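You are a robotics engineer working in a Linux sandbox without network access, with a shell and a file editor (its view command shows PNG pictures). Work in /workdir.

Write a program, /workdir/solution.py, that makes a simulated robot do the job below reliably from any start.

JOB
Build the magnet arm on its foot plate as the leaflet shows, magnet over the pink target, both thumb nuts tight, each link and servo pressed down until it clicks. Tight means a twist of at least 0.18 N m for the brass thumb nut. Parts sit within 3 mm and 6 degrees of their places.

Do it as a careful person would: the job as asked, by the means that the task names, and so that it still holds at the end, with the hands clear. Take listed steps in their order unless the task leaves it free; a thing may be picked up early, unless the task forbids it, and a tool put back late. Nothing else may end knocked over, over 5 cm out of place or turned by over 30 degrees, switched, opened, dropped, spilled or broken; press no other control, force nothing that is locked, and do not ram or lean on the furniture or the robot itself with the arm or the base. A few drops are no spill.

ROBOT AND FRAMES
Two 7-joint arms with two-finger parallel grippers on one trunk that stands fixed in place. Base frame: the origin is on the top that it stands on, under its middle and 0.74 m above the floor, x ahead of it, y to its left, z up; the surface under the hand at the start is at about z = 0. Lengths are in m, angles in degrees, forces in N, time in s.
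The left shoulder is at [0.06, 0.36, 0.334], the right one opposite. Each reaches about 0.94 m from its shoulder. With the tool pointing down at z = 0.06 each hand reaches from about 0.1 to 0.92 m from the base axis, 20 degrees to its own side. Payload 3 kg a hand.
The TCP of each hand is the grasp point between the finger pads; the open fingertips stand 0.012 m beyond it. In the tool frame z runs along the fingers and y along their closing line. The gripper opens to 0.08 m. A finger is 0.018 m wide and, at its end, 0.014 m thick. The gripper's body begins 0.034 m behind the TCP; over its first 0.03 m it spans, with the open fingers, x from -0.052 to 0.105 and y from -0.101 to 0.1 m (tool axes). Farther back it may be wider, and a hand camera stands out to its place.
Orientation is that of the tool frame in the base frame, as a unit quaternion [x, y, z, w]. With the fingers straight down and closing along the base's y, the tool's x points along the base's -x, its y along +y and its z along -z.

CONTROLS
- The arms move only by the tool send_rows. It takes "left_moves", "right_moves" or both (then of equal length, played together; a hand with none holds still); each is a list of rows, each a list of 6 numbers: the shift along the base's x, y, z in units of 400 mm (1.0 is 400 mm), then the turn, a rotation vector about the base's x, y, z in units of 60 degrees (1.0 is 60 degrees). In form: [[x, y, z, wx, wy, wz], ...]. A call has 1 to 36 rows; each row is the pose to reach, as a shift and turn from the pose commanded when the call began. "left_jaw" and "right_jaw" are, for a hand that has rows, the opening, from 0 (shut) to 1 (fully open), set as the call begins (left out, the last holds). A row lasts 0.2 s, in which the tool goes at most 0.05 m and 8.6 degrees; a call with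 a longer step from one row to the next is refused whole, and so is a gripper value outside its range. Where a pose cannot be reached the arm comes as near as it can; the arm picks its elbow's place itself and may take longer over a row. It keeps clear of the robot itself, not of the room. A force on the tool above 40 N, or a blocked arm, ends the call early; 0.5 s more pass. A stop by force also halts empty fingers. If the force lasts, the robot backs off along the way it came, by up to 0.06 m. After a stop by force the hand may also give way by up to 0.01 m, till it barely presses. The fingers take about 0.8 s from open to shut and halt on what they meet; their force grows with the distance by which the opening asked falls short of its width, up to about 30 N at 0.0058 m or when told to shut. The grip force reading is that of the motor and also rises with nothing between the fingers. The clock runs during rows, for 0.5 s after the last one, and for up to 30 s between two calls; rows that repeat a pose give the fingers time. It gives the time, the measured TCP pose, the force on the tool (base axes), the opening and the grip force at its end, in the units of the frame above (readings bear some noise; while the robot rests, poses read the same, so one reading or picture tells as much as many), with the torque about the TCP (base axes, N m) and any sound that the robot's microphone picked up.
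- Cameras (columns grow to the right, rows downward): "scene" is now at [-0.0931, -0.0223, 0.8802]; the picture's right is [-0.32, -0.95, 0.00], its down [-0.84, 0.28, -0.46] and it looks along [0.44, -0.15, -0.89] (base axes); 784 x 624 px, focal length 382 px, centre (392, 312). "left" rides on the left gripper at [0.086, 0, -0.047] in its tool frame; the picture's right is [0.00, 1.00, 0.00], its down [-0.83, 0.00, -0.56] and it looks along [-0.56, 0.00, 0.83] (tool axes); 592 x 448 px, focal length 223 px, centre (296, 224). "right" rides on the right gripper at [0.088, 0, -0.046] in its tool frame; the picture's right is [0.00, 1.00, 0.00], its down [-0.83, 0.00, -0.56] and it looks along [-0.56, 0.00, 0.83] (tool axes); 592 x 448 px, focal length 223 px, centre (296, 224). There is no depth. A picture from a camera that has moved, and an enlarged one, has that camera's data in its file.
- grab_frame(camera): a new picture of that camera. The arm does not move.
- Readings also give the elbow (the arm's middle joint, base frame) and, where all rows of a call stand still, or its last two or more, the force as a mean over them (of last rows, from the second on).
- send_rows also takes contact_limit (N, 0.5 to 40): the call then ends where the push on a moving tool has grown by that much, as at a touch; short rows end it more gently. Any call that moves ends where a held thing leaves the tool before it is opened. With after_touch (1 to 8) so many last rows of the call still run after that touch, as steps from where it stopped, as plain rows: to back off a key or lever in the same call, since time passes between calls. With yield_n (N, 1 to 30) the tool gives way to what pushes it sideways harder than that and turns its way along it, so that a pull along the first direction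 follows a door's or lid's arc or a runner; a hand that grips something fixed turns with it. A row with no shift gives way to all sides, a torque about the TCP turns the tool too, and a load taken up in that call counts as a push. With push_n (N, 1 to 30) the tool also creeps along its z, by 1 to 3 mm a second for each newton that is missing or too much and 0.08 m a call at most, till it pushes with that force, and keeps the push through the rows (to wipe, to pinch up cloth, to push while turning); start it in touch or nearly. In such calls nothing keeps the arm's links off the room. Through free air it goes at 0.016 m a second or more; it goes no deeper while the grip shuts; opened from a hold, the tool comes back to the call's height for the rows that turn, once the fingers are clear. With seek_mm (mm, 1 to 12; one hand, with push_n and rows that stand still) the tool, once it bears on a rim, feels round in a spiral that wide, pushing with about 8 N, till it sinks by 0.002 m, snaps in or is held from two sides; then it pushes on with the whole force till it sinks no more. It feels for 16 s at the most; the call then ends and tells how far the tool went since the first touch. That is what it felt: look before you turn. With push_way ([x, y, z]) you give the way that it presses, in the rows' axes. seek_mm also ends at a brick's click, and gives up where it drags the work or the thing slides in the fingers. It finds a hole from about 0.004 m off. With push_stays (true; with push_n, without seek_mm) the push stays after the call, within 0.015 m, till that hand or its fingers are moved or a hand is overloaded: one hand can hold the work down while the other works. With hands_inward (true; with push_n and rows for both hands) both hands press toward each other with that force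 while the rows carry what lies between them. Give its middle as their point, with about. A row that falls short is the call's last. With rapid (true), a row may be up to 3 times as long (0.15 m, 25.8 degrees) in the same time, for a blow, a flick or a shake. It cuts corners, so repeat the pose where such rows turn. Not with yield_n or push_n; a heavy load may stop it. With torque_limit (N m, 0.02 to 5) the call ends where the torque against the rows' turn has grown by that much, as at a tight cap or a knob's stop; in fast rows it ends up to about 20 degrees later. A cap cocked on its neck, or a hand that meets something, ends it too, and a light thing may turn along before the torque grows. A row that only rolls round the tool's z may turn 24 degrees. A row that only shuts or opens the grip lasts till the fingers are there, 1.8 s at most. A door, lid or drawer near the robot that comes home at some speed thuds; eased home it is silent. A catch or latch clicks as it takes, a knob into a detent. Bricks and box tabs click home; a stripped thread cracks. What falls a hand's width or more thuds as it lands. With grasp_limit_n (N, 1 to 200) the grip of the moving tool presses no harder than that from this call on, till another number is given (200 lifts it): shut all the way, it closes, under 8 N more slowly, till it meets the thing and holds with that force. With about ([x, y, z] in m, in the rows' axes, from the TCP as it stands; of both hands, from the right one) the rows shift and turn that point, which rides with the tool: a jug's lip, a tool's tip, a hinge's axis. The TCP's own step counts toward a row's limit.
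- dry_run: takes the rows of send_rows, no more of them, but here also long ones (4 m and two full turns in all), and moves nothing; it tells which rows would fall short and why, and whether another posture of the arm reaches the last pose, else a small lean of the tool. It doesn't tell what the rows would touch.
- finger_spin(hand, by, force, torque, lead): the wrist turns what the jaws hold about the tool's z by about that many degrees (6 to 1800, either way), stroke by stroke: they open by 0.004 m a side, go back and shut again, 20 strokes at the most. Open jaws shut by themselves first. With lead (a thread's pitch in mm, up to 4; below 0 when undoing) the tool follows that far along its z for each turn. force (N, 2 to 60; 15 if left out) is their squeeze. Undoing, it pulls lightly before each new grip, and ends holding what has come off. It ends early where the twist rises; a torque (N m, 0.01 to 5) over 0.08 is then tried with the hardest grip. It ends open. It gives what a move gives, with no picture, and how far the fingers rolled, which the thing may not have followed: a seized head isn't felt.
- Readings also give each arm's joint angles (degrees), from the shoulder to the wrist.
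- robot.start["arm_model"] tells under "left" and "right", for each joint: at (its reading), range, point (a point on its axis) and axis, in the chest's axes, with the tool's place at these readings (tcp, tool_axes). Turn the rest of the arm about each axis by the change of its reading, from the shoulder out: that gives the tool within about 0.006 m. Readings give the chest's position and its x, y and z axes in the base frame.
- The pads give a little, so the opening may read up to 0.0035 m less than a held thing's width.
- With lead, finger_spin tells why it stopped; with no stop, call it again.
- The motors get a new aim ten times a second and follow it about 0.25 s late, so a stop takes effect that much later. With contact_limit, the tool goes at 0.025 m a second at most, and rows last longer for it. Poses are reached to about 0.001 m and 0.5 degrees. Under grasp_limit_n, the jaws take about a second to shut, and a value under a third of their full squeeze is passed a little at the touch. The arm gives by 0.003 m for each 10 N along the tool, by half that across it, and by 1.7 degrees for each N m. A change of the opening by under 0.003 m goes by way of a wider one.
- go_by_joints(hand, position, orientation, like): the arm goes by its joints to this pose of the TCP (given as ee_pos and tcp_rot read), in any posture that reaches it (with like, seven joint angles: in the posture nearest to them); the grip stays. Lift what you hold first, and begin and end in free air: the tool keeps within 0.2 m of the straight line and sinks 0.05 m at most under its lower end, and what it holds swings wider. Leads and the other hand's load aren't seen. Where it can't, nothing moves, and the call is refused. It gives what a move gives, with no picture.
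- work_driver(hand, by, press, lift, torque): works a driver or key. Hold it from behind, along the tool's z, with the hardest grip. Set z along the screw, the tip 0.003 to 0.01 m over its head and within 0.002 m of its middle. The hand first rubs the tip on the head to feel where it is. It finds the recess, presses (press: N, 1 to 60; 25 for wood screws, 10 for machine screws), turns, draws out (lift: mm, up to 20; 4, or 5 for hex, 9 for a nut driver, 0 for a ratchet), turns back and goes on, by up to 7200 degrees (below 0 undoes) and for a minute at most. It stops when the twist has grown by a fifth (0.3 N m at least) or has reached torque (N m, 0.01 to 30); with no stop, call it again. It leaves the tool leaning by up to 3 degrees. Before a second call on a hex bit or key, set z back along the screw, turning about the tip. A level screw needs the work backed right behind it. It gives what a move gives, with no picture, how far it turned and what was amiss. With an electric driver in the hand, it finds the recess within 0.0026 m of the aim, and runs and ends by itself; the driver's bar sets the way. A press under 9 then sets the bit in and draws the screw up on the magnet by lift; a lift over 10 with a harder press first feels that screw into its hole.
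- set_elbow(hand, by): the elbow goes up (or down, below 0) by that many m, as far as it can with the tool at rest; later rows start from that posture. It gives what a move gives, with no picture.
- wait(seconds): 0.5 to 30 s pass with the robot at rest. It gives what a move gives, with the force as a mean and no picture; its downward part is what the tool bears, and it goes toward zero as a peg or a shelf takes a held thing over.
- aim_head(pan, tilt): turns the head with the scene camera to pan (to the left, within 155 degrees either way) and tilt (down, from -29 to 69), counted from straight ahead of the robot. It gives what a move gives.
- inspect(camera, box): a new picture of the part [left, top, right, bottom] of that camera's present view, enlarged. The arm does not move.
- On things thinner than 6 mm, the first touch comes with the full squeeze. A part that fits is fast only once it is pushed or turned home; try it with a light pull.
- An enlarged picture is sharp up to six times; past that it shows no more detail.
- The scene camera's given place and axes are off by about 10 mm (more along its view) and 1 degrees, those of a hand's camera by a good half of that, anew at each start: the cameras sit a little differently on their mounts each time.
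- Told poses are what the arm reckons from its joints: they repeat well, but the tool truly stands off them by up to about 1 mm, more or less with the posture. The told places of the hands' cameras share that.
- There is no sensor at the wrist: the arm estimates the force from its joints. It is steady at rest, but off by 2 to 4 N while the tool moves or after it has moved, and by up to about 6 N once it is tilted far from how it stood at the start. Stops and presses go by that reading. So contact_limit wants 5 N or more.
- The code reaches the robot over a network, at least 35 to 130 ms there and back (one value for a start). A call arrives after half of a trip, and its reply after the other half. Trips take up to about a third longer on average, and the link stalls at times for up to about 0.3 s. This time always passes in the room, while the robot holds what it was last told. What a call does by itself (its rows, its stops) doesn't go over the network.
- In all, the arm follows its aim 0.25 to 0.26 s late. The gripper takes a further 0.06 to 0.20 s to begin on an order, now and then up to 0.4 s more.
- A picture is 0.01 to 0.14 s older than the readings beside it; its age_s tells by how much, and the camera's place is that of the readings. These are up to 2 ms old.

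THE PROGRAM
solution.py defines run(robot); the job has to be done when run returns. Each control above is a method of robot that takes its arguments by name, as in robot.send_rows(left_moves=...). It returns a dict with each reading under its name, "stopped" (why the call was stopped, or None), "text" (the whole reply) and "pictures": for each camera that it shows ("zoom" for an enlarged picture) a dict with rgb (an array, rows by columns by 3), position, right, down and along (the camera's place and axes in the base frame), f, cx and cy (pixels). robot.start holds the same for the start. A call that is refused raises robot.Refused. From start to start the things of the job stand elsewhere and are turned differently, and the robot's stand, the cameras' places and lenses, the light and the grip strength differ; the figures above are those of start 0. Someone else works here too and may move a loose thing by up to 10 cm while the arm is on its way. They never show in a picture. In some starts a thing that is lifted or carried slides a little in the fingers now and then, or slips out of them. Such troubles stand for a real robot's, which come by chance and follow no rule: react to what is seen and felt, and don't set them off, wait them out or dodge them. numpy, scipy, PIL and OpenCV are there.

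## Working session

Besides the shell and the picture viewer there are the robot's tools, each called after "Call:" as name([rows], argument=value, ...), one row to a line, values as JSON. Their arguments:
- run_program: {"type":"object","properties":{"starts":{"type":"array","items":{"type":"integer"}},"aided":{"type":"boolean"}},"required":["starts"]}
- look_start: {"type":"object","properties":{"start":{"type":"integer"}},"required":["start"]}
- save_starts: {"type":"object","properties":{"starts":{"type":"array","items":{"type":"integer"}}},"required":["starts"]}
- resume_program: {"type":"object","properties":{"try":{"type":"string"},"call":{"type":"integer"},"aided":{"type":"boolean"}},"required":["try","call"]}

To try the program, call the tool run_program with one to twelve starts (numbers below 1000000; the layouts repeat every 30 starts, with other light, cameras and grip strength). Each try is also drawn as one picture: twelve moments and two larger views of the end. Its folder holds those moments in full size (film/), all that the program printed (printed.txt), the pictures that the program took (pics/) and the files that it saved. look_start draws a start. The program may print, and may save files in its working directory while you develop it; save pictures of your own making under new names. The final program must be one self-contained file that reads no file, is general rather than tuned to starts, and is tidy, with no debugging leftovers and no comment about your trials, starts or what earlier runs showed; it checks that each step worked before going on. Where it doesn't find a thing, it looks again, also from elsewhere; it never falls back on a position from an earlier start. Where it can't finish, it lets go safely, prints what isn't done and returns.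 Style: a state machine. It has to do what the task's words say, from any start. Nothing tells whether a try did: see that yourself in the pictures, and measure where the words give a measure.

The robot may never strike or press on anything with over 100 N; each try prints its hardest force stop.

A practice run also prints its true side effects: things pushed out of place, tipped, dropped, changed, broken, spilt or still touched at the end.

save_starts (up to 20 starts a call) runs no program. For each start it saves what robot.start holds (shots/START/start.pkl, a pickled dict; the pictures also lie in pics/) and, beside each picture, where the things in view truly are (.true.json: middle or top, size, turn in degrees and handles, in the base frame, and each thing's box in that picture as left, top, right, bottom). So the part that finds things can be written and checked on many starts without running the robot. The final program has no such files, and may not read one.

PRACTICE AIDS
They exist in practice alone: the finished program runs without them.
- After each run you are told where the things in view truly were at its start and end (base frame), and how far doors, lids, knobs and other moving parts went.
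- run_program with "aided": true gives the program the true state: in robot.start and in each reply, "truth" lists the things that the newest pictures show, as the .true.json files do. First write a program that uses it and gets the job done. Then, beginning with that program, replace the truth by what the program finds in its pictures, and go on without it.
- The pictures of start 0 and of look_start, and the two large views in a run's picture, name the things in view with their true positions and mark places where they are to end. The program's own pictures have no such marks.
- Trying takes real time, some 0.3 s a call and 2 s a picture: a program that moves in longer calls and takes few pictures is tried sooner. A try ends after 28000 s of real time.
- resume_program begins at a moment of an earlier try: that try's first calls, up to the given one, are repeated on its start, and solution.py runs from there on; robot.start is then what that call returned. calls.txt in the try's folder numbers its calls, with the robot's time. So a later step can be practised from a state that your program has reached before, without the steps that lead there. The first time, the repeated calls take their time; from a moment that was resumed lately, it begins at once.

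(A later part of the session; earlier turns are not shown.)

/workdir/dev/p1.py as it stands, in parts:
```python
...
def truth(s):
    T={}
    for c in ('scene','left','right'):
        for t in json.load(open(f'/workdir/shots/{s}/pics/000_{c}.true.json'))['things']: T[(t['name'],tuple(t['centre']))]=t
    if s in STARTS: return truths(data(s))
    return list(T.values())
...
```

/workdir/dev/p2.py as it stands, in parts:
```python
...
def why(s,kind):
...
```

```bash
cd /workdir/dev; export OMP_NUM_THREADS=1 OPENBLAS_NUM_THREADS=1; cat > a.py <<'EOF'
from p2 import *
why(2,ELBOW_SERVO); why(6,RED_LINK)
import json
for s in range(20):
    print(s,[(t['name'][:9],t['centre'][:2],round(math.dist(t['centre'][:2],(.06,y)),3)) for t in truth(s) for y in(.36,-.36) if t['name'] in KN and math.dist(t['centre'][:2],(.06,y))<.2],end='; ')
EOF
python -B a.py
```

```text
== 2 elbow servo [ 0.19  -0.303] -114 tower 0.03 cost now/later inf inf
  near [('blue magn', [0.3, -0.21])]
  y90/0: room -33 n[0,0]of[60,53] pick[-,-] put[1,1,3,4]
  y-90/0: room -33 n[0,0]of[60,53] pick[-,-] put[1,1,4,3]
  y90/15: room -72 n[0,0]of[76,10] pick[-,-] put[2,2,3,3]
  y-90/15: room -22 n[6,74]of[56,106] pick[-,-] put[2,2,3,3]
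  y90/-15: room -22 n[6,73]of[56,118] pick[-,-] put[2,2,3,3]
  y-90/-15: room -72 n[0,0]of[76,12] pick[-,-] put[2,2,3,3]
  y90/30: room -98 n[0,0]of[91,60] pick[-,-] put[3,3,4,2]
  y-90/30: room -11 n[20,21]of[49,56] pick[-,-] put[3,3,2,4]
  y90/-30: room -11 n[20,21]of[49,60] pick[-,-] put[3,3,2,4]
  y-90/-30: room -98 n[0,0]of[91,60] pick[-,-] put[3,3,4,2]
  y0/0: room -26 n[0,0]of[37,53] pick[-,-] put[7,1,3,7]
  y180/0: room -26 n[0,0]of[60,53] pick[-,-] put[1,7,7,3]
  y0/15: room -19 n[30,73]of[55,116] pick[-,-] put[5,2,3,7]
  y180/15: room -62 n[0,0]of[56,0] pick[-,-] put[2,5,7,3]
  y0/-15: room -62 n[0,0]of[27,0] pick[-,-] put[7,2,2,6]
  y180/-15: room -12 n[39,75]of[75,128] pick[-,-] put[2,7,6,2]
  y0/30: room -12 n[34,18]of[96,41] pick[-,-] put[4,3,2,4]
  y180/30: room -96 n[0,0]of[40,32] pick[-,-] put[3,4,4,2]
  y0/-30: room -96 n[0,0]of[15,32] pick[-,-] put[6,4,4,4]
  y180/-30: room -2 n[59,38]of[120,61] pick[-,-] put[4,6,4,4]
== 6 red link [ 0.201 -0.43 ] 77 tower 0.03 cost now/later inf inf
  near []
  y0/0: room -49 n[0,0]of[26,82] pick[-,-] put[7,1,2,6]
  y180/0: room -49 n[0,0]of[18,60] pick[-,-] put[1,7,6,2]
  y0/15: room -43 n[0,0]of[0,93] pick[-,-] put[5,3,2,8]
  y180/15: room -50 n[0,0]of[26,49] pick[-,-] put[3,5,8,2]
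  y0/-15: room -50 n[0,0]of[47,77] pick[-,-] put[7,2,4,5]
  y180/-15: room -43 n[0,0]of[0,81] pick[-,-] put[2,7,5,4]
  y0/30: room -37 n[0,0]of[0,40] pick[-,-] put[5,3,2,6]
  y180/30: room -50 n[0,0]of[54,90] pick[-,-] put[3,5,6,2]
  y0/-30: room -50 n[0,0]of[73,100] pick[-,-] put[5,5,5,4]
  y180/-30: room -37 n[0,0]of[0,40] pick[-,-] put[5,5,4,5]
  y90/0: room -50 n[0,0]of[26,58] pick[-,-] put[1,1,2,2]
  y-90/0: room -15 n[0,0]of[26,82] pick[-,-] put[1,1,2,2]
  y90/15: room -34 n[0,8]of[0,22] pick[-,-] put[2,5,4,2]
  y-90/15: room -80 n[0,0]of[38,0] pick[-,-] put[5,2,2,4]
  y90/-15: room -80 n[0,0]of[38,0] pick[-,-] put[5,2,2,4]
  y-90/-15: room 11 n[0,9]of[0,44] pick[-,-] put[2,5,4,2]
  y90/30: room -12 n[0,0]of[0,30] pick[-,-] put[4,3,5,2]
  y-90/30: room -111 n[0,0]of[49,0] pick[-,-] put[3,4,2,5]
  y90/-30: room -111 n[0,0]of[49,0] pick[-,-] put[3,4,2,5]
  y-90/-30: room 6 n[0,0]of[0,18] pick[-,-] put[4,3,5,2]
0 [('yellow li', [0.238, -0.32], 0.182)]; 1 [('shoulder ', [0.136, 0.219], 0.16), ('blue magn', [0.163, -0.239], 0.159)]; 2 [('red magne', [0.229, 0.292], 0.182), ('elbow ser', [0.19, -0.303], 0.142)]; 3 [('yellow li', [0.123, 0.174], 0.196)]; 4 []; 5 [('red magne', [0.071, 0.207], 0.153)]; 6 [('red link', [0.201, -0.43], 0.157), ('blue magn', [0.082, -0.201], 0.161)]; 7 []; 8 [('steel mag', [0.213, -0.3], 0.164)]; 9 [('brass thu', [0.22, -0.29], 0.175)]; 10 [('red magne', [0.169, 0.229], 0.17), ('steel mag', [0.222, -0.272], 0.184)]; 11 []; 12 [('grey turn', [0.074, 0.161], 0.199), ('red link', [0.114, -0.215], 0.155)]; 13 [('yellow li', [0.032, 0.187], 0.175)]; 14 []; 15 [('grey turn', [0.192, 0.306], 0.143), ('blue magn', [0.092, -0.199], 0.164)]; 16 [('red magne', [0.226, 0.32], 0.171), ('steel mag', [0.156, -0.238], 0.155)]; 17 [('elbow ser', [0.164, -0.237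], 0.161)]; 18 [('shoulder ', [0.181, 0.272], 0.15), ('red link', [0.127, -0.198], 0.175)]; 19 []; 
```

```bash
cd /workdir; ls; ls src dev runs; wc -l src/*; cat dev/mk.sh dev/mk2.sh dev/r1.py
```

```text
dev
pics
runs
shots
solution.py
src
src_old
start0
dev:
a.py
ba.py
bound.pkl
build.py
calls.py
cams.pkl
core.py
data.py
dbg.py
dims.pkl
e1.py
e2.py
e3.py
e4.py
e4a.py
e5.py
ed.py
f1.py
f2.py
f3.py
f4.py
f5.py
g1.py
kin.py
lay.py
lg.sh
meas.pkl
mk.sh
mk2.sh
models.py
mont.py
ov.py
p1.py
p2.py
p3.py
p4.py
r1.py
rep.py
show.py
t1.py
t2.py
t3.py
t4.py
t5.py
t6.py
t7.py
t8.py
t9.py
ty.pkl
vis.py
x1.py
x2.py
xlib.py
xlib2.py

runs:
002_start3
003_start3
004_start3
005_start3
006_start3
007_start3
008_start3
009_start3
010_start3
011_start3
012_start3
013_start3
015_start0
015_start11
015_start13
015_start18
015_start44
015_start5
015_start6
015_start9
016_start3
017_start3
018_start0
018_start3
019_start0
019_start3
019_start5
019_start9
020_start0
020_start3

src:
a_geometry.py
b_kinematics.py
c_shapes.py
d_parts.py
e_fitting.py
f_body.py
g_rig.py
h_space.py
i_finding.py
j_scene.py
k_planner.py
l_job.py
   103 src/a_geometry.py
    85 src/b_kinematics.py
   181 src/c_shapes.py
   198 src/d_parts.py
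   169 src/e_fitting.py
    54 src/f_body.py
   180 src/g_rig.py
   197 src/h_space.py
   162 src/i_finding.py
   174 src/j_scene.py
   149 src/k_planner.py
   449 src/l_job.py
  2101 total
cd /workdir; cat src/[a-z]_*.py > dev/build.py
cd /workdir; cat src/[a-z]_*.py > dev/build.py
(echo "import sys,os; sys.dont_write_bytecode=True; sys.path.insert(0,'/workdir/dev'); os.environ['OMP_NUM_THREADS']=os.environ['OPENBLAS_NUM_THREADS']='1'"; echo "from dbg import *"; cat $1) > solution.py
def run(robot): drive(robot,stop=lambda job,state: job.troubles.total()>6)
```

```bash
cd /workdir/src; cat a_geometry* b_kinematics* c_shapes*
```

```text
import math
from collections import Counter
from contextlib import suppress
from dataclasses import dataclass, field, replace
from enum import Enum, auto
from functools import partial
from itertools import product

import cv2
import numpy as np
from scipy.ndimage import correlate1d
from scipy.optimize import least_squares
from scipy.spatial import ConvexHull, cKDTree
from scipy.spatial.distance import cdist
from scipy.spatial.transform import Rotation

MM = 0.001
UP = np.array([0.0, 0.0, 1.0])
SIDES = {"left": 1, "right": -1}
class Debug:  #D
    def __getattr__(self, name): return lambda *a, **k: None  #D
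DEV = [Debug()]  #D


# ---------------------------------------------------------------- rigid motions

def frame(position=(0, 0, 0), rotation=None):
    """A pose as a 4 x 4 matrix."""
    pose = np.eye(4)
    pose[:3, 3] = position
    if rotation is not None:
        pose[:3, :3] = rotation
    return pose


def turn(axis, degrees):
    """A pose that turns about the axis 'x', 'y' or 'z'."""
    return frame(rotation=Rotation.from_euler(axis, degrees, degrees=True).as_matrix())


def twist(six):
    """The pose for a shift and a rotation vector."""
    return frame(six[:3], Rotation.from_rotvec(six[3:]).as_matrix())


def untwist(pose):
    return np.r_[pose[:3, 3], Rotation.from_matrix(pose[:3, :3]).as_rotvec()]


def inverse(pose):
    return frame(-pose[:3, :3].T @ pose[:3, 3], pose[:3, :3].T)


def carry(pose, points):
    """Points given in the frame `pose`, in the frame around it."""
    return np.asarray(points, float) @ pose[:3, :3].T + pose[:3, 3]


def raised(pose, height):
    return frame(height * UP) @ pose


def backed(pose, distance):
    """A tool pose drawn back along its fingers."""
    return pose @ frame(-distance * UP)


def heading(pose):
    """Direction of a pose's x axis on the table, in degrees."""
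    return math.degrees(math.atan2(pose[1, 0], pose[0, 0]))


def gap(a, b):
    """Distance (m) and angle (degrees) between two poses."""
    six = untwist(inverse(a) @ b)
    return np.linalg.norm(six[:3]), math.degrees(np.linalg.norm(six[3:]))


def unit(vectors):
    vectors = np.asarray(vectors, float)
    return vectors / np.maximum(np.linalg.norm(vectors, axis=-1, keepdims=True), 1e-12)


def dot(a, b):
    return np.sum(a * b, axis=-1)


def tool_down(position, yaw):
    """A tool pose with the fingers straight down and the camera's side toward `yaw`."""
    return frame(position) @ turn("z", yaw) @ turn("x", 180)


def level(pose):
    """The upright pose at the same place and heading."""
    return frame(pose[:3, 3]) @ turn("z", heading(pose))


def thinned(points, spacing):
    """The numbers of the first points in each cell of a grid."""
    cells = np.floor(points / spacing).astype(np.int64) @ 4099 ** np.arange(points.shape[1])
    return np.unique(cells, return_index=True)[1]


# ---------------------------------------------------------------- kinematics

def spin(axis, angles):
    """Rotation matrices about one axis, for an array of angles (radians)."""
    k = np.cross(np.eye(3), axis)
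    angles = np.asarray(angles)[..., None, None]
    return np.eye(3) + np.sin(angles) * k + (1 - np.cos(angles)) * (k @ k)


def rotate(matrices, vectors):
    return (matrices @ vectors[..., None])[..., 0]


def angle_about(axis, a, b):
    """The turn about `axis` that takes direction a to direction b."""
    return np.arctan2(dot(np.cross(a, b), axis), dot(a, b) - dot(a, axis) * dot(b, axis))


def two_angles(first, second, a, b, branch):
    """Turns about two square axes with spin(first) spin(second) a = b; nan where none exist."""
    along_first, along_second = dot(b, first), dot(a, second)
    with np.errstate(invalid="ignore"):
        across = branch * np.sqrt(dot(a, a) - along_first ** 2 - along_second ** 2)
    between = (along_first[..., None] * first + along_second[..., None] * second
               + across[..., None] * np.cross(first, second))
    return angle_about(first, between, b), angle_about(second, a, between)


class Kinematics:
    """One arm's joints, from the model that the robot reports. Angles are in degrees."""

    def __init__(self, model, chest):
        self.zero = np.array(model["at"])
        self.low, self.high = np.array(model["range"]).T
        self.point = carry(chest, model["point"])
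        self.axis = unit(np.array(model["axis"]) @ chest[:3, :3].T)
        self.tool = chest @ frame(model["tcp"], np.array(model["tool_axes"]).T)
        self.shoulder = self.point[0]

    def forward(self, joints):
        """For postures (n x 7): the joints' places (n x 7 x 3) and the tool poses (n x 4 x 4)."""
        angles = np.radians(np.atleast_2d(joints) - self.zero)
        moved = np.tile(np.eye(4), (len(angles), 1, 1))
        places = []
        for k in range(7):
            places.append(moved[:, :3, :3] @ self.point[k] + moved[:, :3, 3])
            step = np.tile(np.eye(4), (len(angles), 1, 1))
            step[:, :3, :3] = spin(self.axis[k], angles[:, k])
            step[:, :3, 3] = self.point[k] - step[:, :3, :3] @ self.point[k]
            moved = moved @ step
        return np.stack(places, 1), moved @ self.tool

    def postures(self, pose):
        """Postures within the joints' ranges that reach a pose, sampled along the last joint."""
        axis, shoulder, elbow, wrist = self.axis, self.shoulder, self.point[3], self.point[4]
        whole = pose @ inverse(self.tool)
        a7 = np.radians(np.arange(self.low[6] + 1, self.high[6], 2.0) - self.zero[6])
        back7 = spin(axis[6], -a7)
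        reach = carry(whole, rotate(back7, wrist - self.point[6]) + self.point[6]) - shoulder
        upper, fore = shoulder - elbow, wrist - elbow
        cosine = (dot(upper, upper) + dot(fore, fore) - dot(reach, reach)) / (
            2 * np.linalg.norm(upper) * np.linalg.norm(fore))
        straight = angle_about(axis[3], fore, upper)
        with np.errstate(invalid="ignore"):
            a4 = straight - np.sign(straight) * np.arccos(cosine)
        turn4 = spin(axis[3], a4)
        before = rotate(turn4.transpose(0, 2, 1), upper) + elbow - wrist
        unturned = whole[:3, :3] @ back7
        after = rotate(unturned.transpose(0, 2, 1), -reach)
        found = []
        for wrist_branch in (1, -1):
            a5, a6 = two_angles(axis[4], axis[5], after, before, wrist_branch)
            ball = unturned @ (turn4 @ spin(axis[4], a5) @ spin(axis[5], a6)).transpose(0, 2, 1)
            for shoulder_branch in (1, -1):
                third = np.broadcast_to(axis[2], reach.shape)
                a1, a2 = two_angles(axis[0], axis[1], third, ball @ axis[2], shoulder_branch)
                rest = (spin(axis[0], a1) @ spin(axis[1], a2)).transpose(0, 2, 1) @ ball
                a3 = angle_about(axis[2], axis[1], rest @ axis[1])
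                found.append(np.stack([a1, a2, a3, a4, a5, a6, a7], 1))
        joints = np.degrees(np.concatenate(found)) + self.zero
        joints = joints[np.isfinite(joints).all(1)]
        joints = (joints - self.low) % 360 + self.low
        return joints[(joints < self.high).all(1)]


# ---------------------------------------------------------------- shapes

def ring(radius, x=0.0, y=0.0, sides=28, phase=0.0):
    angles = np.radians(phase) + np.arange(sides) * 2 * np.pi / sides
    return np.c_[x + radius * np.cos(angles), y + radius * np.sin(angles)]


def arc(radius, x, y, first, last, steps=5):
    angles = np.radians(np.linspace(first, last, steps + 1))
    return np.c_[x + radius * np.cos(angles), y + radius * np.sin(angles)]


def span(x0, x1, y0, y1, corners=(0, 0, 0, 0)):
    """A rectangle; `corners` are radii, counter-clockwise from (x1, y1)."""
    pieces = []
    for k, (x, y, sx, sy) in enumerate(((x1, y1, 1, 1), (x0, y1, -1, 1), (x0, y0, -1, -1), (x1, y0, 1, -1))):
        r = corners[k]
        pieces.append(arc(r, x - sx * r, y - sy * r, 90 * k, 90 * k + 90) if r else [[x, y]])
    return np.concatenate(pieces).astype(float)


def oblong(length, width, x=0.0, radius=0):
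    return span(x - length / 2, x + length / 2, -width / 2, width / 2, (radius,) * 4)


class Prism:
    """An outline with holes (mm), drawn out along one axis. `soft` is its edges' radius."""

    ORDER = {"z": [0, 1, 2], "y": [0, 2, 1], "x": [1, 2, 0]}

    def __init__(self, paint, outline, low, high, axis="z", holes=(), soft=0.0):
        self.paint, self.soft = paint, soft * MM
        self.low, self.high = sorted((low * MM, high * MM))
        self.axes = np.eye(3)[self.ORDER[axis]]
        self.loops = [np.asarray(outline) * MM] + [np.asarray(hole)[::-1] * MM for hole in holes]
        self.a = np.concatenate(self.loops)
        self.b = np.concatenate([np.roll(loop, -1, 0) for loop in self.loops])
        self.before = np.concatenate([np.roll(loop, 1, 0) for loop in self.loops])

    def lift(self, flat, height):
        return np.c_[flat, np.full(len(flat), height)] @ self.axes

    def corners(self):
        return np.r_[self.lift(self.loops[0], self.low), self.lift(self.loops[0], self.high)]

    def covers(self, flat):
        x, y = flat[:, :1], flat[:, 1:2]
        (ax, ay), (bx, by) = self.a.T, self.b.T
        straddles = (ay > y) != (by > y)
        left = x < ax + (y - ay) * (bx - ax) / np.where(by == ay, 1.0, by - ay)
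        return (straddles & left).sum(1) % 2 == 1

    def contains(self, points):
        local = points @ self.axes.T
        return (local[:, 2] > self.low) & (local[:, 2] < self.high) & self.covers(local)

    def hides(self, points, eye):
        """Which points are hidden from the eye by this prism."""
        start = points @ self.axes.T
        ray = self.axes @ eye - start
        with np.errstate(divide="ignore", invalid="ignore"):
            near = (np.r_[self.a.min(0), self.low] - start) / ray
            far = (np.r_[self.a.max(0), self.high] - start) / ray
            enter, leave = np.minimum(near, far).max(1), np.maximum(near, far).min(1)
            hidden = (enter <= leave) & (leave > 0) & (enter < 1)
            start, ray, side = start[hidden], ray[hidden], self.b - self.a
            dx, dy = self.a[:, 0] - start[:, :1], self.a[:, 1] - start[:, 1:2]
            cross = ray[:, :1] * side[:, 1] - ray[:, 1:2] * side[:, 0]
            t = (dx * side[:, 1] - dy * side[:, 0]) / cross
            s = (dx * ray[:, 1:2] - dy * ray[:, :1]) / cross
            z = start[:, 2:] + t * ray[:, 2:]
            hit = ((t > 0) & (s >= 0) & (s <= 1) & (z > self.low) & (z < self.high)).any(1)
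            for height in (self.low, self.high):
                t = (height - start[:, 2]) / ray[:, 2]
                hit |= (t > 0) & self.covers(start + t[:, None] * ray)
        hidden[hidden] = hit
        return hidden

    def edges(self):
        """Rows of: the two ends, the two faces' normals, edge radius, and whether the faces meet smoothly."""
        def outward(a, b):
            return self.lift(unit(b - a)[:, ::-1] * (1, -1), 0.0)

        side, previous = outward(self.a, self.b), outward(self.before, self.a)
        axis, none = np.tile(self.axes[2], (len(side), 1)), np.zeros(len(side))
        smooth = dot(side, previous) > 0.88
        convex = dot(previous, self.lift(self.b - self.a, 0.0)) < 0
        rims = [np.c_[self.lift(self.a, height), self.lift(self.b, height), side, sign * axis, none + self.soft, none]
                for height, sign in ((self.low, -1), (self.high, 1))]
        uprights = np.c_[self.lift(self.a, self.low), self.lift(self.a, self.high), side, previous,
                         self.soft * (convex & ~smooth), smooth]
        return np.concatenate(rims + [uprights])

    def skin(self, step):
        """Points just outside the faces."""
        def ticks(low, high):
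            count = math.ceil((high - low) / step)
            return low + (np.arange(count) + 0.5) * (high - low) / count

        flat = np.stack(np.meshgrid(*map(ticks, self.a.min(0), self.a.max(0))), -1).reshape(-1, 2)
        flat = flat[self.covers(flat)]
        rim = np.concatenate([a + np.outer(ticks(0, math.dist(a, b)), unit(b - a))
                              + 0.03 * MM * unit(b - a)[::-1] * (1, -1) for a, b in zip(self.a, self.b)])
        return np.concatenate([self.lift(flat, self.low - 0.03 * MM), self.lift(flat, self.high + 0.03 * MM)]
                              + [self.lift(rim, height) for height in ticks(self.low, self.high)])


class Shape:
    """A union of prisms, with painted points on its skin and points along the edges that a camera can see."""

    STEP = 0.7 * MM

    def __init__(self, *prisms, grain=2 * MM):
        self.prisms = prisms
        self.corners = np.concatenate([prism.corners() for prism in prisms])
        self.low, self.high = self.corners.min(0), self.corners.max(0)
        self.middle = (self.low + self.high) / 2
        self.radius = np.linalg.norm(self.corners - self.middle, axis=1).max()
        table = np.concatenate([prism.edges() for prism in prisms])
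        counts = np.maximum(1, np.round(np.linalg.norm(table[:, 3:6] - table[:, :3], axis=1) / self.STEP)).astype(int)
        self.edge = np.repeat(np.arange(len(table)), counts)
        self.share = np.concatenate([(np.arange(n) + 0.5) / n for n in counts])
        self.table = table
        self.keep(self.creases())
        skins = [prism.skin(grain) for prism in prisms]
        skins = [skin[self.paints_at(skin) == ""] for skin in skins]
        self.skin = np.concatenate(skins)
        self.paints = np.repeat([prism.paint for prism in prisms], list(map(len, skins)))
        cloud = np.r_[self.points, self.skin]
        self.cloud = cloud[thinned(cloud, 2.5 * grain)]

    def keep(self, chosen):
        self.edge, self.share = self.edge[chosen], self.share[chosen]
        rows = self.table[self.edge]
        self.points = rows[:, :3] + self.share[:, None] * (rows[:, 3:6] - rows[:, :3])
        self.tangents = unit(rows[:, 3:6] - rows[:, :3])
        self.first, self.second = rows[:, 6:9], rows[:, 9:12]
        self.soft, self.smooth = rows[:, 12], rows[:, 13] > 0

    def paints_at(self, points):
        paints = np.full(len(points), "", object)
        for prism in self.prisms:
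            paints[prism.contains(points)] = prism.paint
        return paints

    def creases(self):
        """Which edge points are neither buried nor on a flat seam between prisms of one paint."""
        self.keep(slice(None))
        across = np.where(self.smooth[:, None], np.cross(self.first, self.tangents), self.second)
        around = np.stack([self.paints_at(self.points + 0.04 * MM * (i * self.first + j * across))
                           for i in (1, -1) for j in (1, -1)], 1)
        solid = (around != "").sum(1)
        kinds = np.array([len(set(row) - {""}) for row in around])
        self.inset = solid > 1
        wanted = (solid < 4) & (self.smooth | (solid != 2) | (kinds > 1))
        self.table[self.edge[wanted & self.inset & ~self.smooth], 12] = 0.0
        return wanted

    def hides(self, points, eye):
        hidden = np.zeros(len(points), bool)
        for prism in self.prisms:
            hidden[~hidden] = prism.hides(points[~hidden], eye)
        return hidden

    def seen_from(self, eye, every=1):
        """The edge points visible from an eye (own frame): their numbers and places."""
        chosen = np.arange(0, len(self.points), every)
        sight = unit(eye - self.points[chosen])
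        one, two = dot(sight, self.first[chosen]), dot(sight, self.second[chosen])
        outline = one * two < 0
        wanted = outline | (~self.smooth[chosen] & (np.minimum(one, two) > 0))
        chosen, sight, outline = chosen[wanted], sight[wanted], outline[wanted]
        bisector = self.first[chosen] + self.second[chosen]
        clear = ~self.hides(self.points[chosen] + 0.25 * MM * sight + 0.01 * MM * bisector, eye)
        sideways = unit(np.cross(sight, self.tangents[chosen]))
        sideways *= np.sign(dot(sideways, bisector))[:, None]
        bulge = np.where(outline[:, None], sideways, unit(bisector))
        points = self.points[chosen] + self.soft[chosen, None] * (bulge - bisector)
        return chosen[clear], points[clear]
```

```bash
cd /workdir/src; cat d_parts* e_fitting*
```

```text
# ---------------------------------------------------------------- the kit (sizes in mm)

def notched(x0, x1, top, axle_x, axle_z, corners):
    """A side plate with a slot, open below, for a servo's axle."""
    outline = span(x0, x1, 0, top, (0, 0) + corners)
    slot = np.r_[[[axle_x - 7.4, 0]], arc(7.4, axle_x, axle_z, 180, 0, 10), [[axle_x + 7.4, 0]]]
    return np.r_[outline[:8], slot, outline[8:]]


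def joint_servo(length, width, height, axle_z, axle_y, label):
    return Shape(
        Prism("black", oblong(length, width), 0, height, soft=0.9),
        Prism("steel", ring(7, 0, axle_z), -axle_y, axle_y, "y", soft=0.4),
        Prism("black", ring(2.1, 0, axle_z, 16), -axle_y - 0.1, axle_y + 0.1, "y"),
        Prism("steel", span(*label), -length / 2 - 0.1, length / 2 + 0.1, "x"))


def thumb_nut(rim):
    return Shape(Prism("yellow", ring(6.5), 0, 5, holes=[ring(2.8, sides=20)], soft=0.5),
                 Prism("yellow", rim, 5, 16, holes=[ring(2.8, sides=20)]))


@dataclass(eq=False)
class Grip:
    """The tool's pose in a part's frame, the width between the pads, how much less it is liked,
    and whether the part can be seated with it or only moved about on the table."""
    pose: np.ndarray
    width: float
    cost: float
    seats: bool

    @property
    def opening(self):
        return min(self.width + 11 * MM, 0.08)


def grips(x, z, width, yaws, cost=0.0, seats=True, leans=(0, 15, -15, 30, -30, 45, -45)):
    """Grips from above, straight and leaning about the closing line with the fingertips no lower."""
    pad = frame((0, 0, 4 * MM))
    found = []
    for lean in leans:
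        lift = 8 * (math.cos(math.radians(lean)) - 1) + 9 * abs(math.sin(math.radians(lean)))
        found += [Grip(tool_down((x * MM, 0, (z + lift) * MM), yaw) @ pad @ turn("y", lean) @ inverse(pad),
                       width * MM, cost + abs(lean) / 5, seats) for yaw in yaws]
    return found


ALONG, ACROSS, ANY_WAY = (0, 180), (90, 270), range(0, 360, 30)


@dataclass(eq=False)
class Kind:
    """A kind of thing. Its frame stands on its foot; `folds` is how often it repeats in a turn."""
    name: str
    paint: str
    folds: int
    shape: Shape
    grips: list = ()

    def alike(self, pose):
        """Poses in which the thing looks and fits the same."""
        count = min(self.folds, 12)
        return [pose @ turn("z", 360 * k / count) for k in range(count)]


PLATE = Kind("foot plate", "pink", 1, Shape(
    Prism("wood", span(-72, 172.2, -49.9, 49.9), 0, 12, soft=0.4),
    Prism("pink", ring(24.1, 137.3, sides=48), 12, 12.1, holes=[ring(15.2, 137.3, sides=48)]),
    Prism("pink", ring(6, 137.3), 12, 12.1),
    *[Prism("yellow", ring(6.2, x, sides=6, phase=30), 12, 45.4) for x in (-43, 43)],
    *[Prism("steel", ring(2.5, x, sides=16), 45.4, 57.7, soft=1) for x in (-43, 43)],
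    *[Prism("steel", ring(4.3, x, y, 16), 12, 12.7, soft=0.3) for x in (-62.3, 162.4) for y in (-40.1, 40.1)]))

CARD = Kind("leaflet", "white", 1, Shape(
    Prism("white", [(0, 0), (193, 0), (135, 265)], -210, 210, "x"), grain=6 * MM))

BLOCK = Kind("wood block", "wood", 4, Shape(Prism("wood", oblong(50, 50), 0, 50, holes=[ring(3.4, sides=16)])))

BASE_SERVO = Kind("base servo", "black", 2, Shape(
    Prism("black", oblong(46, 32), 0, 38, soft=0.9),
    Prism("black", oblong(104.2, 22, radius=5.2), 32.5, 36, holes=[ring(2.8, x, sides=20) for x in (-43, 43)]),
    Prism("steel", ring(11.1), 38, 40.1),
    Prism("steel", oblong(14, 8), 40.1, 47, soft=0.8),
), grips(0, 27, 32, ALONG) + grips(0, 38, 32, ALONG, cost=2) + grips(0, 53, 14, ACROSS, cost=9))

NUT = Kind("brass thumb nut", "yellow", 18, thumb_nut(ring(1, sides=36) * np.tile([[13.1], [12.4]], (18, 1))),
           grips(0, 17.5, 26, ANY_WAY, leans=[0]) + grips(0, 17.5, 26, ANY_WAY, seats=False, leans=[-40, -20, 20, 40]))

TURNTABLE = Kind("grey turntable", "grey", 2, Shape(
    Prism("grey", ring(27.5, sides=40), 0, 9, holes=[oblong(14.7, 8.7)]),
    Prism("grey", oblong(42.3, 34.2), 9, 21, holes=[oblong(37.3, 29.3)]),
), grips(0, 22.5, 34.4, ALONG) + grips(0, 22.5, 42.3, ACROSS, cost=2)
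    + grips(0, 14.5, 55, (-45, -25, 25, 45, 135, 155, 205, 225), cost=5))

SHOULDER_SERVO = Kind("shoulder servo", "black", 2, joint_servo(36, 28, 52, 38, 18.4, (-11.2, 11.2, 20.6, 32)),
                      grips(0, 40, 36, ACROSS) + grips(0, 40, 36.8, ALONG, cost=3))

RED_LINK = Kind("red link", "red", 2, Shape(
    *[Prism("red", notched(-18, 18, 97, 0, 12, (4.2, 4.2)), 14.4 * s, 17.4 * s, "y") for s in (-1, 1)],
    *[Prism("red", oblong(36, 34.8), low, high) for low, high in ((26.3, 30.5), (60.3, 64.3), (94.1, 97))],
    Prism("red", oblong(36, 34.8), 97, 109, holes=[oblong(30.9, 22.9)], soft=0.6),
), grips(0, 100, 34.8, ALONG) + grips(0, 103, 36, ACROSS, cost=1))

ELBOW_SERVO = Kind("elbow servo", "black", 2, joint_servo(30, 22, 42, 31, 15.5, (-8.1, 8.1, 15.7, 27.1)),
                   grips(0, 31, 30, ACROSS) + grips(0, 31, 31, ALONG, cost=3))

YELLOW_LINK = Kind("yellow link", "yellow", 1, Shape(
    *[Prism("yellow", notched(-71, 71, 24, -41, 10, (4.8, 0)), 11.4 * s, 14.45 * s, "y") for s in (-1, 1)],
    Prism("yellow", oblong(142, 28.9), 21, 24),
    Prism("yellow", oblong(17.8, 11.8, 57), 24, 35.8, soft=0.7),
), grips(-23, 17, 28.8, [180]) + grips(-23, 17, 28.8, [0], cost=2) + grips(-59, 17, 28.8, ALONG, cost=6)
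    + grips(10, 17, 28.8, ALONG, seats=False) + grips(40, 24, 28.8, ALONG, cost=3, seats=False)
    + grips(57, 37.5, 17.8, ACROSS, cost=6, seats=False))

BRACKET = Kind("blue magnet bracket", "blue", 1, Shape(
    Prism("blue", span(-34.5, 34.5, -15, 15, (7.9, 0, 0, 7.9)), 0, 12,
          holes=[oblong(18.9, 12.9, -19.5), ring(9.5, 19.5)]),
), grips(-17, 14.5, 30, ALONG) + grips(0, 14.5, 69, ACROSS, cost=5) + grips(15, 14.5, 30, ALONG, cost=3, seats=False))

COIL = Kind("red magnet coil", "red", 360, Shape(
    Prism("white", ring(8.6), 0, 2.7, soft=0.4),
    Prism("red", ring(8.85), 2.7, 42.2),
    Prism("white", ring(13.65), 42.2, 52.6, holes=[ring(3.2, sides=20)], soft=0.4),
), grips(0, 55.5, 27, ANY_WAY))

CORE = Kind("steel magnet core", "steel", 6, Shape(
    Prism("steel", ring(3, sides=20), 0, 75),
    Prism("steel", ring(7.55, sides=6, phase=30), 75, 85.8, soft=0.4),
), grips(0, 88.5, 13.1, range(30, 390, 60)))

# From afar the nut's knurl is lost, and the core's shaft mirrors the wood so that only its head stands out.
PLAIN_NUT = Kind(NUT.name, "yellow", 360, thumb_nut(ring(12.8)))
CORE_IN_BLOCK = Kind(CORE.name, "white", 4, Shape(
    *BLOCK.shape.prisms, Prism("wood", ring(3, sides=20), 50, 79), Prism("white", ring(7.1), 79, 89.8)))


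class Finish(Enum):
    """What makes a part fast once it is in its seat."""
    REST = auto()
    CLICK = auto()
    TIGHTEN = auto()


@dataclass(eq=False)
class Step:
    """A step of the leaflet. The part seats at (x, z) of the part of step `on`, after sliding `depth` down,
    and may be pressed with `force` (N) at the most."""
    kind: Kind
    on: int
    x: float
    z: float
    depth: float
    finish: Finish = Finish.REST
    force: float = 5

    @property
    def seat(self):
        return frame((self.x * MM, 0, self.z * MM))


STEPS = (
    Step(PLATE, 0, 0, 0, 0),
    Step(BASE_SERVO, 0, 0, 12.9, 12.5, Finish.REST, 15),
    Step(NUT, 0, -43, 48.9, 9, Finish.TIGHTEN),
    Step(NUT, 0, 43, 48.9, 9, Finish.TIGHTEN),
    Step(TURNTABLE, 1, 0, 40, 7, Finish.CLICK, 26),
    Step(SHOULDER_SERVO, 4, 0, 9, 12, Finish.CLICK, 26),
    Step(RED_LINK, 5, 0, 26.3, 26, Finish.CLICK, 26),
    Step(ELBOW_SERVO, 6, 0, 97.3, 12, Finish.CLICK, 26),
    Step(YELLOW_LINK, 7, 41, 21, 21, Finish.CLICK, 22),
    Step(BRACKET, 8, 76.5, 24, 12, Finish.CLICK, 14),
    Step(COIL, 9, 19.5, -30.2, 42.2),
    Step(CORE, 10, 0, -22.4, 75),
)


@dataclass(eq=False)
class Thing:
    kind: Kind
    pose: np.ndarray

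    @property
    def shape(self):
        return self.kind.shape

    @property
    def middle(self):
        return carry(self.pose, self.shape.middle)

    @property
    def corners(self):
        return carry(self.pose, self.shape.corners)

    @property
    def upright(self):
        return self.pose[2, 2] > 0.99


# ---------------------------------------------------------------- pictures and pose fitting

class View:
    """A picture with its camera's pose (x right, y down, z along the view)."""

    def __init__(self, picture, correction=np.eye(4)):
        axes = np.array([picture[name] for name in ("right", "down", "along")]).T
        self.told = frame(picture["position"], Rotation.from_matrix(axes).as_matrix())
        self.pose = self.told @ correction
        self.rgb = picture["rgb"]
        self.f, self.centre = picture["f"], np.array([picture["cx"], picture["cy"]]) - 0.5
        self.size = np.array(self.rgb.shape[1::-1])
        self.smooth = cv2.GaussianBlur(self.rgb.astype(np.float32), (0, 0), 1.0)
        self.brightness = float(np.median(self.smooth[::4, ::4]))

    @property
    def eye(self):
        return self.pose[:3, 3]

    def pixels(self, points):
        local = (np.asarray(points) - self.eye) @ self.pose[:3, :3]
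        return self.centre + self.f * local[..., :2] / np.maximum(local[..., 2:], 1e-3)

    def shows(self, pixels, margin=0):
        return ((pixels >= margin) & (pixels < self.size - 1 - margin)).all(-1)

    def scale(self, point):
        """Pixels for each metre at a point."""
        return self.f / max((point - self.eye) @ self.pose[:3, 2], 1e-3)

    def box_around(self, points, margin):
        """The part of this picture, in its own proportions, that shows the points."""
        pixels = np.clip(self.pixels(points), 0, self.size)
        low, high = pixels.min(0), pixels.max(0)
        extent = high - low + 2 * margin * self.scale(np.mean(points, 0))
        half = self.size * np.clip((extent / self.size).max(), 1 / 6, 1) / 2
        middle = np.clip((low + high) / 2, half, self.size - half)
        return np.r_[middle - half, middle + half]

    def covered(self, things, spheres):
        """The pixels taken by some things and spheres (centre and radius). The plate's board counts as table."""
        mask = np.zeros(self.rgb.shape[:2], np.uint8)
        outlines = [carry(thing.pose, prism.corners()) for thing in things for prism in thing.shape.prisms
                    if prism is not PLATE.shape.prisms[0]]
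        globe = unit([way for way in np.ndindex(3, 3, 3) if way != (1, 1, 1)] - np.ones(3)) * 1.05
        for corners in outlines + [sphere[:3] + sphere[3] * globe for sphere in spheres]:
            if ((corners - self.eye) @ self.pose[:3, 2]).min() > 0.01:
                cv2.fillConvexPoly(mask, cv2.convexHull(np.round(self.pixels(corners)).astype(np.int32)), 1)
        return mask


def sample(image, pixels):
    pixels = pixels.astype(np.float32)
    return cv2.remap(image, pixels[..., 0], pixels[..., 1], cv2.INTER_LINEAR, borderMode=cv2.BORDER_REPLICATE)


def hidden_by(things, points, eye):
    points = points + 0.3 * MM * unit(eye - points)
    hidden = np.zeros(len(points), bool)
    for thing in things:
        back = inverse(thing.pose)
        hidden[~hidden] = thing.shape.hides(carry(back, points[~hidden]), carry(back, eye))
    return hidden


@dataclass
class Fit:
    """A fitted pose; the share of the shape's edges that the picture shows; how firmly they fix the pose."""
    pose: np.ndarray
    score: float = 0.0
    weight: np.ndarray = field(default_factory=lambda: np.zeros((6, 6)))
    count: int = 0  #D


class EdgeMatch:
    """A shape's visible edge points in a view, with the picture's edges found across each."""

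    def __init__(self, view, shape, pose, reach, blockers=(), most=900):
        every = max(1, int(len(shape.points) / (3 * most)), int(2.5 / (view.scale(pose[:3, 3]) * shape.STEP)))
        chosen, points = shape.seen_from(carry(inverse(pose), view.eye), every)
        world = carry(pose, points)
        wanted = view.shows(view.pixels(world), 3)
        wanted[wanted] = ~hidden_by(blockers, world[wanted], view.eye)
        self.view, self.chosen, self.points = view, chosen[wanted], points[wanted]
        self.origin = view.pixels(world[wanted])
        step = view.pixels(carry(pose, self.points + 0.1 * MM * shape.tangents[self.chosen])) - self.origin
        self.across = unit(step)[:, ::-1] * (1, -1)
        if len(self.points):
            self.find_edges(int(reach) + 2, unit(step))

    def find_edges(self, reach, along):
        offsets = np.arange(-reach - 1, reach + 2)
        lines = self.origin[:, None] + offsets[:, None] * self.across[:, None]
        taps = [sample(self.view.smooth, lines + shift * along[:, None]) for shift in (-2, 0, 2)]
        profile = sum(taps) / 3
        slope = np.linalg.norm(profile[:, 2:] - profile[:, :-2], axis=2) / 2
        drift = np.linalg.norm(taps[2] - taps[0], axis=2)[:, 2:-2] / 4
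        left, mid, right = slope[:, :-2], slope[:, 1:-1], slope[:, 2:]
        peak = (mid > left) & (mid >= right)
        self.offsets = offsets[2:-2] + 0.5 * (left - right) / np.minimum(left - 2 * mid + right, -1e-9) * peak
        faint = 0.02 * (profile[:, 2:-2].mean(2) + 0.25 * self.view.brightness + 5)
        self.strength = peak * mid ** 2 / (mid ** 2 + faint ** 2 + (3 * drift) ** 2)

    def shifts(self, pose):
        return dot(self.view.pixels(carry(pose, self.points)) - self.origin, self.across)

    def pull(self, pose, width):
        """For each point: how far the picture's edge lies from it (pixels), and how much that counts."""
        apart = self.offsets - self.shifts(pose)[:, None]
        votes = self.strength * np.exp(-0.5 * (apart / width) ** 2)
        total = votes.sum(1)
        return (votes * apart).sum(1) / (total + 1e-9), total / (total + 0.35)

    def slopes(self, pose):
        """Change of each point's shift with a small motion of the shape in its own frame."""
        to_camera = inverse(self.view.pose) @ pose
        local = carry(to_camera, self.points)
        gradient = np.c_[self.across, -dot(self.across, local[:, :2]) / local[:, 2]] * self.view.f / local[:, 2:]
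        gradient = gradient @ to_camera[:3, :3]
        return np.c_[gradient, np.cross(self.points, gradient)]

    def score(self, pose, width):
        apart = self.offsets - self.shifts(pose)[:, None]
        return float((self.strength * np.exp(-0.5 * (apart / width) ** 2)).max(1).mean())


def stiffness(pose, shift, tilt, axes=np.eye(3), spinless=False):
    """A prior on a pose: spreads of its shift (mm) and turn (degrees) along `axes`, in its own frame."""
    own = pose[:3, :3].T @ axes
    prior = np.zeros((6, 6))
    prior[:3, :3] = own @ np.diag((np.array(shift) * MM) ** -2.0) @ own.T
    prior[3:, 3:] = own @ np.diag(np.radians(tilt) ** -2.0) @ own.T
    prior[5, 5] += 1e8 * spinless
    return prior


def fit_pose(view, shape, guess, reach, prior, blockers=(), most=900):
    """Moves a shape until its edges lie on the picture's, searching `reach` metres around the guess."""
    pose, scale = guess, view.scale(carry(guess, shape.middle))
    width = max(reach * scale / 1.5, 1.5)
    widths = list(np.geomspace(width, 1.2, 2 + int(math.log(width / 1.2) / math.log(1.8))))
    for width in widths:
        match = EdgeMatch(view, shape, pose, 3 * width, blockers, most if width < 3 else most // 2)
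        if len(match.points) < 15:
            return Fit(guess)
        for _ in range(6):
            error, trust = match.pull(pose, width)
            slopes = match.slopes(pose)
            weight = trust * min(1.0, 60 / len(trust)) / (0.5 * width) ** 2
            normal = slopes.T @ (weight[:, None] * slopes)
            step = np.linalg.solve(normal + prior, slopes.T @ (weight * error) - prior @ untwist(inverse(guess) @ pose))
            pose = pose @ twist(step)
    return Fit(pose, match.score(pose, max(1.0, 0.2 * MM * scale)), normal, len(trust))


def best_fit(view, kind, guesses, reach, prior, blockers=(), most=900):
    """The best of the fits from some guesses; `prior` gives the prior for each. A nut keeps its guess's heading."""
    if kind is NUT and view.scale(guesses[0][:3, 3]) < 4000:
        kind = PLAIN_NUT
    fits = []
    for guess in guesses:
        for phase in (0, 7, -7) if kind is NUT else (0,):
            start = guess @ turn("z", phase)
            fits.append(fit_pose(view, kind.shape, start, reach, prior(start), blockers, most))
            if kind.folds >= 12:
                fits[-1].pose = fits[-1].pose @ turn("z", -heading(inverse(guess) @ fits[-1].pose))
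    return max(fits, key=lambda fit: fit.score)
```

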